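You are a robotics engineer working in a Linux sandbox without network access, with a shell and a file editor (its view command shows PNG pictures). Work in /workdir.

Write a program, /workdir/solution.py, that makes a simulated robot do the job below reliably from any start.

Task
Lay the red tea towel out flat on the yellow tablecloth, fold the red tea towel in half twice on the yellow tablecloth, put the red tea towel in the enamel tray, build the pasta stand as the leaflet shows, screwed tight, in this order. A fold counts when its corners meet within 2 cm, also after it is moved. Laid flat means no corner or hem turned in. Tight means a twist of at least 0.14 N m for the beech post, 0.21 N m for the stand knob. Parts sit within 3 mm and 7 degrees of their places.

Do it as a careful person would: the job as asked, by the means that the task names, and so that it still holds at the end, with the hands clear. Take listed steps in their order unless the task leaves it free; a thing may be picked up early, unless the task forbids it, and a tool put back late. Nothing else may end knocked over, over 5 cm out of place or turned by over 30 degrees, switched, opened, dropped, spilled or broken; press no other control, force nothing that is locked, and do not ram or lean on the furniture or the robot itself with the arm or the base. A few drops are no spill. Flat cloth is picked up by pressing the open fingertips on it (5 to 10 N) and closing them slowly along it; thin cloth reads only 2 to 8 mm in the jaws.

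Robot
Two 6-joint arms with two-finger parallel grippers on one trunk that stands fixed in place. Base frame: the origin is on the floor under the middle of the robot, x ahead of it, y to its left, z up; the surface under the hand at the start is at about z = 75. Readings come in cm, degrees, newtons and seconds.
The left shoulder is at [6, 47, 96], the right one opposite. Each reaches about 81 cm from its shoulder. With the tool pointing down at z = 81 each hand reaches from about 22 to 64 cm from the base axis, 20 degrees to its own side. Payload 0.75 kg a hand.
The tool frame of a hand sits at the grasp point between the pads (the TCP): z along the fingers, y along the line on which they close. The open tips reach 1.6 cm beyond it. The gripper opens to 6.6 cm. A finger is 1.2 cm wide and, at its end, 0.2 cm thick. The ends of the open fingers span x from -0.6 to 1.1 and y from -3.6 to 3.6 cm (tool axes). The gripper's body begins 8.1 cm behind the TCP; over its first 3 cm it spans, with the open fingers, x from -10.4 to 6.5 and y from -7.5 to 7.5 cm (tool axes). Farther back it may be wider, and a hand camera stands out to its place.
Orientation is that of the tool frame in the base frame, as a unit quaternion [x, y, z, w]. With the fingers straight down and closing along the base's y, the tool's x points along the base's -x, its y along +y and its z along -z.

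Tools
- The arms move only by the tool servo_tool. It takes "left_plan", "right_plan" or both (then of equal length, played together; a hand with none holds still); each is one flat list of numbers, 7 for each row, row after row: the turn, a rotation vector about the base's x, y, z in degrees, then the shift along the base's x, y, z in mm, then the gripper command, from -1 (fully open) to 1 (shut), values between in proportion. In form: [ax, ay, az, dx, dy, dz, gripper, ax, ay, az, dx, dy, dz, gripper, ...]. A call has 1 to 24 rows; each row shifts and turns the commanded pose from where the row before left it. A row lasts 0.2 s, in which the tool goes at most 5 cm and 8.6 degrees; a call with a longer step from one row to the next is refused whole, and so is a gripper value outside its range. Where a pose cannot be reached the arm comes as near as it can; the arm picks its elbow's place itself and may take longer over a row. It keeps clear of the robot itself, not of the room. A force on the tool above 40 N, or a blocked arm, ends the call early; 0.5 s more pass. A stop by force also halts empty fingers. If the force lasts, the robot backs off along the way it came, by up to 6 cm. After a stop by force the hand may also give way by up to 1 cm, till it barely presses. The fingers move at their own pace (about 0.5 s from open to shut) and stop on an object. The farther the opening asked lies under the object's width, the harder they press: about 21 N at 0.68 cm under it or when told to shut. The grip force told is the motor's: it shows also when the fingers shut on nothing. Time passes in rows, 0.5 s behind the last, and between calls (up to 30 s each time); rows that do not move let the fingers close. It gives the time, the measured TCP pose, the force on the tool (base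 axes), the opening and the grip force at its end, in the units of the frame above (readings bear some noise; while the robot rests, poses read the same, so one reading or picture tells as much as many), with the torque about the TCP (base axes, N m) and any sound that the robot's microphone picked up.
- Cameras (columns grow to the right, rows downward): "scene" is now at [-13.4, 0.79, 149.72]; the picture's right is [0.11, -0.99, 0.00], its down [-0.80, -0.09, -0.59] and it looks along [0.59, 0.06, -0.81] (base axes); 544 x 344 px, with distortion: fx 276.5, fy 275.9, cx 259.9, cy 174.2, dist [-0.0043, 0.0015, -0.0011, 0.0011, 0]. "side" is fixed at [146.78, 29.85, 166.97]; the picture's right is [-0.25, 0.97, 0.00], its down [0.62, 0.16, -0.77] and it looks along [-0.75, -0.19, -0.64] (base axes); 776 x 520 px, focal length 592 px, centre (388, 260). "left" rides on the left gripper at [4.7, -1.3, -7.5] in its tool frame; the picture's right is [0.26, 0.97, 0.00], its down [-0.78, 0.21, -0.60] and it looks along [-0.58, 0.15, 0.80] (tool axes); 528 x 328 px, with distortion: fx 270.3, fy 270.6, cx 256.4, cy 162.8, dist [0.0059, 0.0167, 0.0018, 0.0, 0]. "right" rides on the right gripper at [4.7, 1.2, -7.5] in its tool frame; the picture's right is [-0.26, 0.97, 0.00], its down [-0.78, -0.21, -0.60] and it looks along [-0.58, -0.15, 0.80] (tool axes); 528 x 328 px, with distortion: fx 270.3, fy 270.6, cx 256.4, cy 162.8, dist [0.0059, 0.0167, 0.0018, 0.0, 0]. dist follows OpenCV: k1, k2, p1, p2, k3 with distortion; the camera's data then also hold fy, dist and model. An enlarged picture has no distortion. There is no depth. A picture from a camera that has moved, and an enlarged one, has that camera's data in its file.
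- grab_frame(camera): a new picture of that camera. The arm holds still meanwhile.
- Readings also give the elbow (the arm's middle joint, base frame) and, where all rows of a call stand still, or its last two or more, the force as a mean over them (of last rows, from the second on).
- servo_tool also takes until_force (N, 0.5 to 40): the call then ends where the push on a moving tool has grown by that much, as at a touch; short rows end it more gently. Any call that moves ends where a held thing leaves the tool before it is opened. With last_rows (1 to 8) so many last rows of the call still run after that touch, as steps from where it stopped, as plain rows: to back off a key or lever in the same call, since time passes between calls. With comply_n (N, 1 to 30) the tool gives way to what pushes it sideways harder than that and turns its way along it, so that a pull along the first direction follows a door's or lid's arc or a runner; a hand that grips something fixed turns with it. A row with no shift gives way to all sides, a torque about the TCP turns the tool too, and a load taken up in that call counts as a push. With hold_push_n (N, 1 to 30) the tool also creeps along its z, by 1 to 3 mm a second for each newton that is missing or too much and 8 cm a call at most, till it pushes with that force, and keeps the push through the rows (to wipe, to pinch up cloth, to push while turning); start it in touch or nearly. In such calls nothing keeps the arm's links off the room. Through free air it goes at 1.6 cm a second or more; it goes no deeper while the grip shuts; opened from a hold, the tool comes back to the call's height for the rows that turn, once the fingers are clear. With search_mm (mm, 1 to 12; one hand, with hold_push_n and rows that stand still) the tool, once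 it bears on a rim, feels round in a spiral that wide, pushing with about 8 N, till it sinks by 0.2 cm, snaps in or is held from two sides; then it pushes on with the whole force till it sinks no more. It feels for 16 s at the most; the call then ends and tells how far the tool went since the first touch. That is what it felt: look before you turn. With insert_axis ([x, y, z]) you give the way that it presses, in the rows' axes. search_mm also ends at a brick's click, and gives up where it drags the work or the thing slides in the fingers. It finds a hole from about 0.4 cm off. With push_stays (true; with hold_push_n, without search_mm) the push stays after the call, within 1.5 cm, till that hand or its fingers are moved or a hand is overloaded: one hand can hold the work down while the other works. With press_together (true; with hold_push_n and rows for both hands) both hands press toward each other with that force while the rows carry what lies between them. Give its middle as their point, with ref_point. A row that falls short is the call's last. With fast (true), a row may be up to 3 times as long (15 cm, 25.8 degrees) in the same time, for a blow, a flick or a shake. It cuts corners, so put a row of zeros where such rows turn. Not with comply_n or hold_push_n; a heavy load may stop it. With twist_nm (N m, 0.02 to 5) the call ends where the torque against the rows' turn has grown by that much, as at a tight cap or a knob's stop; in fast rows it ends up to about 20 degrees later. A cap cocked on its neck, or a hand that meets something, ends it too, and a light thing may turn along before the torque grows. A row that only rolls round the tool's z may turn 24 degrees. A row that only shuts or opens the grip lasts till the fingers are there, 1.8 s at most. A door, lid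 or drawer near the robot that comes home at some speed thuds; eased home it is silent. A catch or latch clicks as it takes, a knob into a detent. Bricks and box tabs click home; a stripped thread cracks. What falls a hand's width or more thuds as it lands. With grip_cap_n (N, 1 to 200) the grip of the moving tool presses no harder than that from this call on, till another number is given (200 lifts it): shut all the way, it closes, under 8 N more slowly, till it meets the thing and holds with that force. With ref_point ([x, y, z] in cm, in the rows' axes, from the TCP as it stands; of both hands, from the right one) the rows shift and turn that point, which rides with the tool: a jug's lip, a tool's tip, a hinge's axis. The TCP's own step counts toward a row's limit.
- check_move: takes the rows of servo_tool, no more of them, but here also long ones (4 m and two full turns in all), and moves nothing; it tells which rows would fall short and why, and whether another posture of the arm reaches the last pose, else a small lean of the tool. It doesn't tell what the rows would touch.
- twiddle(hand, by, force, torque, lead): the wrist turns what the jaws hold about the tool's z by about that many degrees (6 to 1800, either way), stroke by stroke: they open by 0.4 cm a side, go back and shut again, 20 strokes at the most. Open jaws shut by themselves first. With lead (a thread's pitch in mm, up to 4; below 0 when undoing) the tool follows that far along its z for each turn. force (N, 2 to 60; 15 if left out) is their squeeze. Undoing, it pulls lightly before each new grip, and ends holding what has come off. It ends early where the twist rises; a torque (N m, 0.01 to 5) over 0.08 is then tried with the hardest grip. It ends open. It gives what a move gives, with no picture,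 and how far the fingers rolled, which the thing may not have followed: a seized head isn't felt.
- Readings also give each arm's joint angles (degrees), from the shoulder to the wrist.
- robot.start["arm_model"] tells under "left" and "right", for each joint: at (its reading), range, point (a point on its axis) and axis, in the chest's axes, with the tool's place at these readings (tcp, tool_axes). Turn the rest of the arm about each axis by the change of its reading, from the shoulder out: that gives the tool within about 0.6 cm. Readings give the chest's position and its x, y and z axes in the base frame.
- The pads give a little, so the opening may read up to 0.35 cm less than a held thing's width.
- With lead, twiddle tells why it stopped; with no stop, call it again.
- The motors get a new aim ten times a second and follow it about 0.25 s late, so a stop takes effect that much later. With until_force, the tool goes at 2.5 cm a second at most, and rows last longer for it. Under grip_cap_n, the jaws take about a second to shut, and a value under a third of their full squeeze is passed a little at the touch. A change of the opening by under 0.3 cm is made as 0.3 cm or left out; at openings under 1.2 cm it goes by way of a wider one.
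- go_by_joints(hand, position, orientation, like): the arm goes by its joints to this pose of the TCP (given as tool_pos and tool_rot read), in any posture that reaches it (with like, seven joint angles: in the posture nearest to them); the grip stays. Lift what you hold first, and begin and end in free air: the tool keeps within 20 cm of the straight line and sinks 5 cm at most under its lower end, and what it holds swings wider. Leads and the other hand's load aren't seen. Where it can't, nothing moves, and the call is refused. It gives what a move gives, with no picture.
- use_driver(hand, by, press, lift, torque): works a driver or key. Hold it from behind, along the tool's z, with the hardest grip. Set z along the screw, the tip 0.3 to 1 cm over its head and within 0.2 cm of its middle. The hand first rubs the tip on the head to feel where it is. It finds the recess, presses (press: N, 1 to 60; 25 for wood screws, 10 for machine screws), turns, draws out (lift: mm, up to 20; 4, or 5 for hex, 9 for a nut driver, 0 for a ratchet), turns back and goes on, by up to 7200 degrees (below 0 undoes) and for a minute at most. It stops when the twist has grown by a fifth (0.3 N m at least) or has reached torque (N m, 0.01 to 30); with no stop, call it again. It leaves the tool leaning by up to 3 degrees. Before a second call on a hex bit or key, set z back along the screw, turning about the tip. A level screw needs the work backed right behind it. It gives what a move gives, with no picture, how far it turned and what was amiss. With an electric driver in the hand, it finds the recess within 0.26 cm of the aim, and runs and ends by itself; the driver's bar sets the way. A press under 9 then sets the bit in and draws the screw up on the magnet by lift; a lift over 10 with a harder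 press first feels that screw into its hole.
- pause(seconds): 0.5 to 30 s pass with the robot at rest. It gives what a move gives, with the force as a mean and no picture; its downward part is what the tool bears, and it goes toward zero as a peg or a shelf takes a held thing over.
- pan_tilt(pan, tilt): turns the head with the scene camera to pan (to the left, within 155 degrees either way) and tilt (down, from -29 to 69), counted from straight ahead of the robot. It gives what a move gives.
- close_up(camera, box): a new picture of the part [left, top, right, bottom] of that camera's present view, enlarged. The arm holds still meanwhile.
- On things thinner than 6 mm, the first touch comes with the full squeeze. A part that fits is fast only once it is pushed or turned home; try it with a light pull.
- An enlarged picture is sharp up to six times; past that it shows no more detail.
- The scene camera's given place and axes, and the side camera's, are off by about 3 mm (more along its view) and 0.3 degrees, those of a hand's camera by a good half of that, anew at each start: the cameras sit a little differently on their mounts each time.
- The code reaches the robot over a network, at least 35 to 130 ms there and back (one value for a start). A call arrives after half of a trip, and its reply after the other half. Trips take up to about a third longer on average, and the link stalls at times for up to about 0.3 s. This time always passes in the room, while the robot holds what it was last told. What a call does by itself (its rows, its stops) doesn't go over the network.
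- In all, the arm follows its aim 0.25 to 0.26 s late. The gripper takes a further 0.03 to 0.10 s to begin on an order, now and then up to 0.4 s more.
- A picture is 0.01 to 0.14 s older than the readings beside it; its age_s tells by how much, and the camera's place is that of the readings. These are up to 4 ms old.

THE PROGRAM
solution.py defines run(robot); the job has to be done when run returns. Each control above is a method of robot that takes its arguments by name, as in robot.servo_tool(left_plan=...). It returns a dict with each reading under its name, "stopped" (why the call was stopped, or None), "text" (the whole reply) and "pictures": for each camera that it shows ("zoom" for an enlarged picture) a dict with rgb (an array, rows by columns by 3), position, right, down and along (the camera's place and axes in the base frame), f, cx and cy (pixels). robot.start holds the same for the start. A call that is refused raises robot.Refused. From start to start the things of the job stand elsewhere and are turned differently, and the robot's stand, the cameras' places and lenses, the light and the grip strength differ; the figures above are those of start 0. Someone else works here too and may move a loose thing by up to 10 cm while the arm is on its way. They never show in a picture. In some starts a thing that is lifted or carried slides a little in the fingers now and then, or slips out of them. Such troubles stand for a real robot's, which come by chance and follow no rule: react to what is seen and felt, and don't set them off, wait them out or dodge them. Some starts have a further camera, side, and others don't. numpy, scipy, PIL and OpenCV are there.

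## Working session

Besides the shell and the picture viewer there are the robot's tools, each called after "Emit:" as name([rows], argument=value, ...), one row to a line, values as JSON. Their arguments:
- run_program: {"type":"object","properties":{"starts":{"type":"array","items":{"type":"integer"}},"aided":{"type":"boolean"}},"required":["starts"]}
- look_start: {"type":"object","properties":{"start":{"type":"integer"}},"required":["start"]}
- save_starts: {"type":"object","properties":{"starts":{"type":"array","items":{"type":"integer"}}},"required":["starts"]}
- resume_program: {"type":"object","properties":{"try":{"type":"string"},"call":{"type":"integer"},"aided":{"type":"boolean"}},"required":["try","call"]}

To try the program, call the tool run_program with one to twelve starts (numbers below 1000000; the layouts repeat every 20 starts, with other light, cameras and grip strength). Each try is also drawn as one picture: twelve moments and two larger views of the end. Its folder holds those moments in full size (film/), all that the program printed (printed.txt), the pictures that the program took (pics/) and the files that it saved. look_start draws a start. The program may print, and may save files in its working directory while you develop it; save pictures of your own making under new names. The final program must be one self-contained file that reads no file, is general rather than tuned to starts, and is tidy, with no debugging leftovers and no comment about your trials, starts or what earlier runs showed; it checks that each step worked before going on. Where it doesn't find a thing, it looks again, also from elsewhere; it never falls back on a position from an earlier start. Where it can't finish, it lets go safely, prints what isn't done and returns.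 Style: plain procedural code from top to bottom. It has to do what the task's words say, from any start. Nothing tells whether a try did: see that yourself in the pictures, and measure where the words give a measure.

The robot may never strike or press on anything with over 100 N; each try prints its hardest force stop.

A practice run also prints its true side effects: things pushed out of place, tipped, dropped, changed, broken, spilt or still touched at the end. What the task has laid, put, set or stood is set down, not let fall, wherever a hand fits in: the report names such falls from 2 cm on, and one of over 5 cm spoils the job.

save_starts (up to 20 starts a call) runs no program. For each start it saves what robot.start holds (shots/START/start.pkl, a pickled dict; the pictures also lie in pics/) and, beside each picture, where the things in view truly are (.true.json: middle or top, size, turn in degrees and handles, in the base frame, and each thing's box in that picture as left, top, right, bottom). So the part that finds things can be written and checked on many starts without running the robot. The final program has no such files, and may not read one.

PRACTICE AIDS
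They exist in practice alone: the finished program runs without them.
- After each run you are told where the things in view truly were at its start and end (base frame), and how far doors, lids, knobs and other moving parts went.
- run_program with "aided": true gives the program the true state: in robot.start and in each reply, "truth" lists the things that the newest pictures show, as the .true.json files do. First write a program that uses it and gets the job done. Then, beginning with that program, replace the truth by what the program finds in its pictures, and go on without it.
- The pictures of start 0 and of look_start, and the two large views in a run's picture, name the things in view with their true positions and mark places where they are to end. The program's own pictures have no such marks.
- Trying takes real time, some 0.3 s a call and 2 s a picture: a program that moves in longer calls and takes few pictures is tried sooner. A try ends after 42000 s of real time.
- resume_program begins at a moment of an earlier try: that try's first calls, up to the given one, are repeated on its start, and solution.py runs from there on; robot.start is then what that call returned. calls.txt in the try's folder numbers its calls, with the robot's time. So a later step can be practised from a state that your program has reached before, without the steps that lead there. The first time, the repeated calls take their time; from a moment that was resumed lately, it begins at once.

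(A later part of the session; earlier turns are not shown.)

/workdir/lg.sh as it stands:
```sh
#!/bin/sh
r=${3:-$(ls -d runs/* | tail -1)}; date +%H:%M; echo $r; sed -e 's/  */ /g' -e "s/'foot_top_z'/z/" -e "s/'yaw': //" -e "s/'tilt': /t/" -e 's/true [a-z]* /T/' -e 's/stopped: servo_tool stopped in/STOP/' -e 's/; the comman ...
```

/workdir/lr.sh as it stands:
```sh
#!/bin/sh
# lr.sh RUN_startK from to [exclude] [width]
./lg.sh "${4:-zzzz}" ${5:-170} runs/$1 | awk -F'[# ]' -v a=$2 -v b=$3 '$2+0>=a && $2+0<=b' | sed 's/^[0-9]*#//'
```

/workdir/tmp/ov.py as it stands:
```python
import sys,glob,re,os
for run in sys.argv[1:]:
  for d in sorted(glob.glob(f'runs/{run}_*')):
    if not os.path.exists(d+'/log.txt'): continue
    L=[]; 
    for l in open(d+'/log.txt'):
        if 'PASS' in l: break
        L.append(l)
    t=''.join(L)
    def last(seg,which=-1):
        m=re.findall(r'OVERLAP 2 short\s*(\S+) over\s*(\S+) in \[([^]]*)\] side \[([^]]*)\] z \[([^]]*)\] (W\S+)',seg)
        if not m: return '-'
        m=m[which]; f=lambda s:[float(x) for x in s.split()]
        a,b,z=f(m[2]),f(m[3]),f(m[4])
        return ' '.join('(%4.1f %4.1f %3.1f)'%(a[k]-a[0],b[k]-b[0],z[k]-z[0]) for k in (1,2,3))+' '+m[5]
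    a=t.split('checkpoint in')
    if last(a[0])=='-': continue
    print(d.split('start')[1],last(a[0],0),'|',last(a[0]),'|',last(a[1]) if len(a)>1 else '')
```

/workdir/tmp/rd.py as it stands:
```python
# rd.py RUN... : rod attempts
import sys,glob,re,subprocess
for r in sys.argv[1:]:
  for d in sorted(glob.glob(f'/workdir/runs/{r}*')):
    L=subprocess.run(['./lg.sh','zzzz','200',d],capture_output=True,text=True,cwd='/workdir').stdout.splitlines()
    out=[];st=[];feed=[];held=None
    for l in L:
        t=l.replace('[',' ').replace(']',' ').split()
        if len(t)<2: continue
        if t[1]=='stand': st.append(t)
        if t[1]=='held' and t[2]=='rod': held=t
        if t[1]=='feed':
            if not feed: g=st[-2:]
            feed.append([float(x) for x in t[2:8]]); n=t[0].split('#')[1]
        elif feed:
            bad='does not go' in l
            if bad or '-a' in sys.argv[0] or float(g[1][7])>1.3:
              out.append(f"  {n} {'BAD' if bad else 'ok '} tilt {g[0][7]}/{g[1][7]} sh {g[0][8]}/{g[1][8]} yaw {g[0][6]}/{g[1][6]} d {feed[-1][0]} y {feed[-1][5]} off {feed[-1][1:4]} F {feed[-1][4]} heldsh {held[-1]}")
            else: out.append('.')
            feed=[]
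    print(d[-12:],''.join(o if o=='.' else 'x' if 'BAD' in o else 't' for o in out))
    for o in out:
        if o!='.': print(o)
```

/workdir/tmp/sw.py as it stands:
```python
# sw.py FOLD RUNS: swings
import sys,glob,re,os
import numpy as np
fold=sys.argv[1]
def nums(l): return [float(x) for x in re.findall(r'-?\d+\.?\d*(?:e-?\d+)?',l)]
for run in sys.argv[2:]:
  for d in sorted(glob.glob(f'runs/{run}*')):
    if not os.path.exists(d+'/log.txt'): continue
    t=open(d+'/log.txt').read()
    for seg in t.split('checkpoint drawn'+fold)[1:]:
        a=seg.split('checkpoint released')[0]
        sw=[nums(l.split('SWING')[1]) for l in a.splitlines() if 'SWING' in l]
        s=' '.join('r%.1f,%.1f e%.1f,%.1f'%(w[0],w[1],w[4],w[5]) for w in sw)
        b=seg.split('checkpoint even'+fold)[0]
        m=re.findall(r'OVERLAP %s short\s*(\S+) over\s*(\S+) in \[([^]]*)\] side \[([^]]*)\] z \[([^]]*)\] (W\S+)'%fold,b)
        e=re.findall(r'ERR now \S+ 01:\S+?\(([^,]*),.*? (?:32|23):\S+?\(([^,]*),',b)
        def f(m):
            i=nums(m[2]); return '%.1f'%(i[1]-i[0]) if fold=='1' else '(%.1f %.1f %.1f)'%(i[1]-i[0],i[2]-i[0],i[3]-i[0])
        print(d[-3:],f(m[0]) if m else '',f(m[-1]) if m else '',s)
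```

```bash
cd /workdir; python3 tmp/ov.py 156 | cut -c1-215; python3 tmp/sw.py 1 156 | cut -c1-170; python3 tmp/sw.py 2 156 | awk '{$5="";$6="";$7="";print}' | cut -c1-170; python3 tmp/g2.py 156 | cut -c1-130; python3 tmp/rd.py 156 | grep -v " ok " | cut -c1-135
```

```text
240 ( 0.5 -0.2 0.1) (-1.2  0.7 -0.1) ( 1.1  0.0 1.9) W3.2 | ( 0.5 -0.1 0.1) (-1.1  0.7 -0.1) (-0.2  0.2 1.5) W1.9 | (-0.3  1.3 0.3) (-1.7  4.1 0.2) (14.2 17.1 0.8) W22.2
242 ( 0.1  0.5 0.0) (-2.4  2.5 -0.1) (-1.8  1.2 0.6) W3.5 | ( 0.1  0.5 0.0) (-2.4  2.6 -0.1) (-1.8  1.2 0.6) W3.5 | (-0.4  0.5 -0.2) (-2.2  3.0 -0.3) (-1.4  1.7 -0.3) W3.8
243 ( 1.7 -0.5 0.3) (-1.3  0.8 1.4) ( 0.9 -0.9 1.0) W3.4 | ( 1.5 -0.7 0.2) (-1.1  0.3 0.0) ( 0.5 -1.1 0.3) W2.8 | ( 1.1 -0.6 -1.4) (-0.1  1.0 1.8) ( 0.2 -1.1 -0.4) W3.8
244 ( 0.2 -0.2 0.0) (-0.5  0.3 0.3) ( 1.4 -0.7 -0.2) W2.2 | ( 0.1  0.3 0.1) ( 0.6 -3.5 -0.3) ( 2.0 -3.5 0.9) W4.3 | ( 0.4 -2.3 1.2) (-13.0  0.1 0.0) (-10.9 -2.9 0.0) W13.6
246 ( 0.2  0.3 0.5) (-1.1  1.6 1.1) ( 1.1  0.0 2.3) W3.0 | ( 0.3  0.2 0.3) (-1.1  1.5 0.6) ( 0.0  0.1 1.9) W2.2 | ( 0.4  0.5 0.2) (-1.0  1.9 0.5) ( 0.2  0.4 1.1) W2.2
247 ( 0.2  0.1 0.2) (-1.1  1.0 0.1) ( 0.0  0.0 1.0) W1.7 | ( 0.2  0.1 0.2) (-1.1  1.0 0.1) ( 0.0  0.0 1.0) W1.7 | ( 0.0  0.5 0.2) (-0.2  2.1 0.3) ( 0.8  0.3 0.4) W2.1
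248 ( 1.3 -0.4 0.2) (-2.8  1.5 0.3) ( 1.0 -0.5 1.7) W4.5 | ( 1.0 -0.3 0.2) (-2.4  1.3 -0.2) (-0.1 -0.5 0.4) W3.8 | ( 1.1 -0.1 0.2) (-0.8  1.8 1.9) ( 0.1 -0.8 0.3) W3.2
249 ( 0.2 -0.1 0.0) (-0.7  0.4 0.2) ( 1.0 -0.3 1.4) W2.2 | ( 0.2 -0.1 0.0) (-0.8  0.4 0.0) ( 0.2  0.0 1.3) W1.7 | ( 0.1  0.4 0.0) (-0.5  0.6 0.1) ( 0.6 -0.1 0.5) W1.4
251 ( 0.2  0.2 0.2) (-0.9  1.4 0.7) ( 0.3  0.2 1.3) W1.8 | ( 0.2  0.1 0.2) (-0.9  1.2 0.2) ( 0.1  0.1 1.6) W2.1 | ( 0.5  0.2 0.2) (-0.4  1.4 0.3) ( 0.0 -0.6 1.1) W2.2
258 ( 0.4  0.1 0.2) (-0.9  1.2 0.7) ( 0.7 -0.3 1.4) W2.3 | ( 0.2  0.1 0.3) ( 0.2 -1.2 0.7) ( 1.6 -2.4 1.2) W3.2 | 
240 -0.8 0.2 r12.8,13.1 e0.4,0.9 r13.6,14.5 e0.4,0.8 r13.4,15.3 e0.0,0.6 r13.2,15.8 e-0.4,0.1
242 0.1 1.0 r12.8,13.1 e0.3,0.8 r12.9,13.8 e0.1,0.8 r13.0,14.5 e-0.1,0.3
243 -0.4 0.8 r12.8,13.1 e0.5,0.9 r13.7,14.3 e0.5,1.0 r14.4,15.1 e0.0,-0.1
244 0.1 0.4 r12.8,13.1 e0.5,0.6 r13.0,14.2 e0.6,0.5 r13.5,14.8 e0.2,0.7 r13.8,15.6 e-0.0,0.7 r13.9,16.1 e-1.3,-0.2 r12.8,15.7 e-1.4,-0.8 r11.6,14.9 e-0.4,0.3
245 0.0 -0.9 r12.8,13.1 e0.1,-0.6
246 -0.7 0.4 r12.8,13.1 e0.3,1.1 r13.9,14.2 e0.4,1.1 r14.3,14.9 e-0.3,1.0 r14.3,15.5 e-0.5,0.2
247 0.1 0.4 r12.8,13.1 e0.1,0.5
248 -0.5 0.3 r12.8,13.1 e0.5,1.0 r13.5,14.2 e0.5,1.0 r13.5,15.1 e0.1,0.9 r13.5,15.8 e0.1,0.2
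249 -0.9 0.2 r12.8,13.1 e0.4,0.9 r12.9,14.1 e0.5,0.9 r13.3,14.8 e0.1,0.6 r13.4,15.4 e-0.3,-0.1
251 0.1 0.7 r12.8,13.1 e0.2,0.8 r13.2,14.0 e0.1,0.8 r13.5,14.7 e-0.4,0.3
258 -0.2 0.9 r12.8,13.1 e0.2,0.7 r13.7,14.3 e0.1,0.6 r13.8,14.7 e-0.7,-0.2 r13.3,14.5 e-0.1,0.2
240 (0.5 -1.2 1.1)    r7.7,7.7 e2.1,1.5 r8.3,8.9 e1.1,0.6 r8.6,9.6 e0.6,0.4 r9.2,10.0 e0.0,0.0
242 (0.1 -2.4 -1.8)    r7.7,7.7 e1.4,0.3 r7.7,8.4 e1.0,0.2 r8.1,8.8 e0.6,0.1
243 (1.7 -1.3 0.9)    r7.7,7.7 e1.0,1.8 r7.6,8.8 e0.6,0.8 r8.0,9.5 e0.4,0.4
244 (0.2 -0.5 1.4)    r7.7,7.7 e0.6,1.3 r8.0,8.5 e0.3,0.9 r8.8,8.9 e-0.5,0.5
245 r7.7,7.7 e-1.8,-1.3 r6.5,6.7    r6.5,8.0 e-2.5,0.7 r6.5,8.8 e-7.6,4.8 r6.5,8.7 e-1.0,-0.2 r6.5,11.7 e-4.8,0.6 r6.5,11.4 e-5.4,0.7
246 (0.2 -1.1 1.1)    r7.7,7.7 e0.9,1.1 r7.9,8.5 e0.7,0.9 r8.3,9.0 e-0.1,0.5
247 (0.2 -1.1 0.0)    r7.7,7.7 e1.1,0.4 r8.3,8.3 e0.5,0.2
248 (1.3 -2.8 1.0)    r7.7,7.7 e1.4,3.8 r8.0,10.3 e1.1,0.8 r8.7,10.9 e0.7,0.2 r9.4,11.3 e-0.1,0.9 r9.5,11.9 e0.4,-0.1
249 (0.2 -0.7 1.0)    r7.7,7.7 e1.0,1.5 r7.6,7.9 e0.9,1.4 r8.2,8.6 e0.2,0.8 r8.6,9.2 e0.4,0.2
251 (0.2 -0.9 0.3)    r7.7,7.7 e1.1,1.0 r8.2,8.4 e0.7,0.8 r8.7,8.8 e0.4,0.4
258 (0.4 -0.9 0.7)    r7.7,7.7 e1.1,1.3 r7.7,8.5 e0.5,0.4
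240 bite 4.6 4.8 z2 0.6 t0.8 o 1.13 1.05 1.01 drawn (-0.5 2.3  3.3) ( 1.4 3.5  0.1) 01 0.2 | c1 0.5 D 2.3 lat 0.7 z3 1.9
242 bite 4.8 5.0 z2 0.6 t0.8 o 0.44 0.42 0.42 drawn ( 2.1 2.3  0.7) ( 2.1 3.4  0.5) 01 0.0 | c1 0.1 D 0.6 lat 1.3 z3 0.6
243 bite 4.4 4.4 z2 0.6 t-0.2 o 0.72 0.65 0.65 drawn ( 0.6 2.8  1.4) ( 2.3 3.8  1.1) 01 1.7 | c1 1.7 D 2.2 lat 1.7 z3 1.0
244 bite 5.3 5.7 z2 0.8 t0.9 o 0.83 0.62 0.62 drawn ( 1.8 2.4  2.2) ( 1.6 3.8  0.9) 01 0.3 | c1 0.2 D 1.9 lat 1.0 z3 -0.2
245 bite 2.8 4.3 z2 0.7 t0.9 o 0.26 0.24 0.24 drawn ( 0.0 1.7  3.4) ( 1.7 3.5  2.1) 01 0.4 | 
246 bite 4.8 5.0 z2 0.8 t0.7 o 0.78 0.61 0.61 drawn ( 0.7 2.8  0.5) ( 0.9 3.6 -0.2) 01 0.0 | c1 0.2 D 2.2 lat 1.6 z3 2.3
247 bite 3.7 3.9 z2 0.6 t0.4 o 0.84 0.81 0.81 drawn ( 1.7 3.4  1.8) ( 1.6 3.9  0.2) 01 0.0 | c1 0.2 D 1.1 lat 1.0 z3 1.0
248 bite 3.9 4.6 z2 0.6 t0.6 o 1.12 1.05 1.04 drawn ( 0.8 2.1  2.3) ( 9.4 -2.9 -9.0) 01 1.0 | c1 1.3 D 3.8 lat 2.0 z3 1.7
249 bite 4.8 4.7 z2 0.8 t0.4 o 0.70 0.70 0.68 drawn ( 1.8 3.4  0.3) ( 1.4 4.1 -0.3) 01 0.2 | c1 0.2 D 1.7 lat 0.7 z3 1.4
251 bite 5.1 5.2 z2 0.7 t0.9 o 0.66 0.61 0.61 drawn ( 2.2 2.6  0.8) ( 1.9 3.8  0.1) 01 0.2 | c1 0.2 D 1.2 lat 1.2 z3 1.3
258 bite 5.1 5.2 z2 0.6 t0.3 o 0.68 0.46 0.46 drawn ( 2.2 2.2  0.7) ( 2.0 3.5  0.2) 01 0.3 | c1 0.4 D 1.6 lat 1.5 z3 1.4
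156_start240 .x...t.x..
  817 BAD tilt 0.5/0.84 sh 0.93/0.79 yaw -28.52/-28.49 d 0.31 y 0.39 off [0.12, -0.15, 0.44] F -14.72 heldsh 0.88
  1073 BAD tilt 0.52/0.67 sh 0.92/0.77 yaw 16.5/16.46 d 0.29 y 0.4 off [0.2, -0.01, 0.66] F -17.18 heldsh 0.9
156_start241 
156_start242 ........
156_start243 .x.......
  842 BAD tilt 0.84/0.46 sh 0.92/0.77 yaw -28.86/-28.64 d 0.31 y 0.23 off [0.08, 0.08, 0.41] F -13.67 heldsh 0.81
156_start244 
156_start245 
156_start246 .......x.
  1063 BAD tilt 2.01/1.53 sh 0.89/0.81 yaw 105.89/105.88 d 0.2 y 0.11 off [0.18, -0.01, 0.23] F -12.55 heldsh 0.65
156_start247 ..xx...x.
  808 BAD tilt 0.35/0.39 sh 0.94/0.82 yaw 61.85/61.92 d 0.26 y 0.32 off [0.08, -0.25, 0.3] F -19.26 heldsh 0.86
  833 BAD tilt 0.35/0.39 sh 0.94/0.81 yaw 61.51/61.5 d 0.14 y 0.13 off [0.12, 0.0, 0.51] F -16.15 heldsh 0.9
  1034 BAD tilt 1.34/1.33 sh 0.88/0.67 yaw -73.83/-73.25 d 0.43 y 0.34 off [-0.12, 0.01, 0.32] F -13.34 heldsh 0.72
156_start248 ..x....x..
  1058 BAD tilt 0.77/0.42 sh 0.96/0.78 yaw 61.27/61.48 d 0.22 y 0.12 off [0.24, -0.1, 0.55] F -13.93 heldsh 0.78
  1265 BAD tilt 1.04/0.86 sh 0.86/0.77 yaw 16.6/16.65 d 0.27 y 0.31 off [0.15, -0.22, 0.66] F -15.47 heldsh 0.82
156_start249 .xxx.x......
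  927 BAD tilt 0.72/0.56 sh 0.95/0.78 yaw -31.34/-31.28 d 0.31 y 0.19 off [0.05, -0.13, 0.39] F -14.93 heldsh 0.82
  952 BAD tilt 0.31/0.17 sh 0.95/0.77 yaw -31.44/-31.33 d 0.09 y 0.15 off [-0.01, -0.11, 0.31] F -16.56 heldsh 0.84
  976 BAD tilt 0.27/0.08 sh 0.96/0.79 yaw -31.67/-31.66 d 0.11 y 0.18 off [0.22, 0.03, 0.79] F -16.38 heldsh 0.85
  1042 BAD tilt 0.38/0.1 sh 0.93/0.83 yaw 60.94/60.93 d -0.34 y -0.01 off [-0.29, 0.03, 0.52] F -8.38 heldsh 0.81
156_start251 x.x...t.tt
  806 BAD tilt 0.11/0.4 sh 0.9/0.79 yaw -120.12/-120.4 d 0.27 y 0.27 off [-0.28, -0.04, 0.42] F -18.33 heldsh 0.86
  873 BAD tilt 1.16/1.53 sh 0.9/0.82 yaw -26.16/-25.99 d 0.24 y 0.24 off [0.09, -0.03, 0.1] F -13.11 heldsh 0.85
156_start258 x..
  1035 BAD tilt 0.32/0.36 sh 0.91/0.83 yaw -112.15/-111.55 d 0.4 y 0.26 off [-0.23, -0.06, 0.15] F -17.87 heldsh 0.76
```

```bash
cd /workdir; for s in 240 247 248 249 251 258; do echo == $s; ./lg.sh zzzz 150 runs/156_start$s | grep -B1 "STOP.*limit" | grep -v '^--' | cut -c1-110 | head -6; done; ./lr.sh 156_start247 826 850 zzz 170 | grep -v "stand\|feed" | head -12
```

```text
== 240
623#351 edge off left -0.67 101
627#354 STOP row 2 (left hand): the force on the tool passed its limit at 40 N (the readings are from after th
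628#355 STOP row 4 (left hand): the force on the tool passed its limit at 49 N (the readings are from after th
== 247
584#323 edge off left -0.29 110
587#325 STOP row 4 (left hand): the force on the tool passed its limit at 52 N (the readings are from after th
829#498 spot washer [34.53 4.64 75.9] [0.07 -0.09 -0.] [0. 0. -0.] 0.85
837#504 STOP row 2 (left hand): the force on the tool passed its limit at 40 N (the readings are from after th
1411#954 spot rod 5 [31.55 -7.68 76.4] [0.41 0.08 -0.7] [-0. 0. 0.07] 1.0
1418#959 STOP row 4 (right hand): the force on the tool passed its limit at 40 N (the readings are from after 
== 248
831#469 edge off left -0.59 114
836#473 STOP row 3 (left hand): the force on the tool passed its limit at 48 N (the readings are from after th
854#488 edge off left -0.2 104
858#492 STOP row 4 (left hand): the force on the tool passed its limit at 45 N (the readings are from after th
== 249
718#408 edge off left -0.3 105
721#411 STOP row 3 (left hand): the force on the tool passed its limit at 45 N (the readings are from after th
738#426 edge off left -0.4 109
742#429 STOP row 4 (left hand): the force on the tool passed its limit at 47 N (the readings are from after th
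== 251
713#409 edge off left -0.08 98
717#413 STOP row 3 (left hand): the force on the tool passed its limit at 49 N (the readings are from after th
== 258
813#462 bear left [26.9 30.5 75.1] t0.16 o0.0 F[1.8 -1.5 2.6] right [26.6 -11.7 93.8] t-1.44 o0.0 F[2.3 3.8 -1
819#463 STOP row 24 (left hand): the force on the tool passed its limit at 40 N (the readings are from after t
819#463 stroked left [28.5 46.8 74.9] t-0.84 o0.0 F[0. 0.7 1.4] right [26.6 -11.7 93.8] t-1.24 o0.0 F[0.1 0.2 
826#465 STOP row 9 (left hand): the force on the tool passed its limit at 42 N (the readings are from after th
842#475 bear left [26.7 30.4 75.] t0.05 o0.0 F[1.9 -0.8 2.7] right [26.6 -11.7 93.8] t-1.24 o0.0 F[-0.1 0.2 -0
847#476 STOP row 23 (left hand): the force on the tool passed its limit at 52 N (the readings are from after t
827 held rod 1 [-5.68 -10.64 23.34] by [-0.01 -0. -0.] at [-2.3 -0.14 3.49] axis [-0.69 0. 0.72] tilt 89.83 0.9
835 AGAIN a rod does not go into the hub
843 see_rods [0. -0. -1. 0.15 -1. -1. 1. -0.] [-0.25 -0.6 -0.4 0.8 0.6 1. 0. -0.6]
845 held rod 1 [-7.16 -13.02 22.1] by [0.15 0.04 0.21] at [-2.15 -0.09 3.7] axis [-0.7 0. 0.71] tilt 92.83 0.86
848 held rod 1 [-6.62 -11.93 23.55] by [-0.18 0. -0.24] at [-2.33 -0.09 3.45] axis [-0.7 0. 0.71] tilt 90.05 0.83
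```

```bash
cd /workdir && wc -l src/*.py | tail -20
```

```text
     5 src/s10.py
     8 src/s2.py
    27 src/s3.py
     8 src/s4.py
    16 src/s5.py
    14 src/s6.py
    44 src/s7.py
    11 src/s8.py
    10 src/s9.py
   667 src/stand.py
     5 src/t1.py
    15 src/t2.py
    29 src/t3.py
    26 src/t4.py
    27 src/t5.py
    20 src/t6.py
   814 src/towel.py
   355 src/vision.py
    65 src/x.py
  4494 total
```

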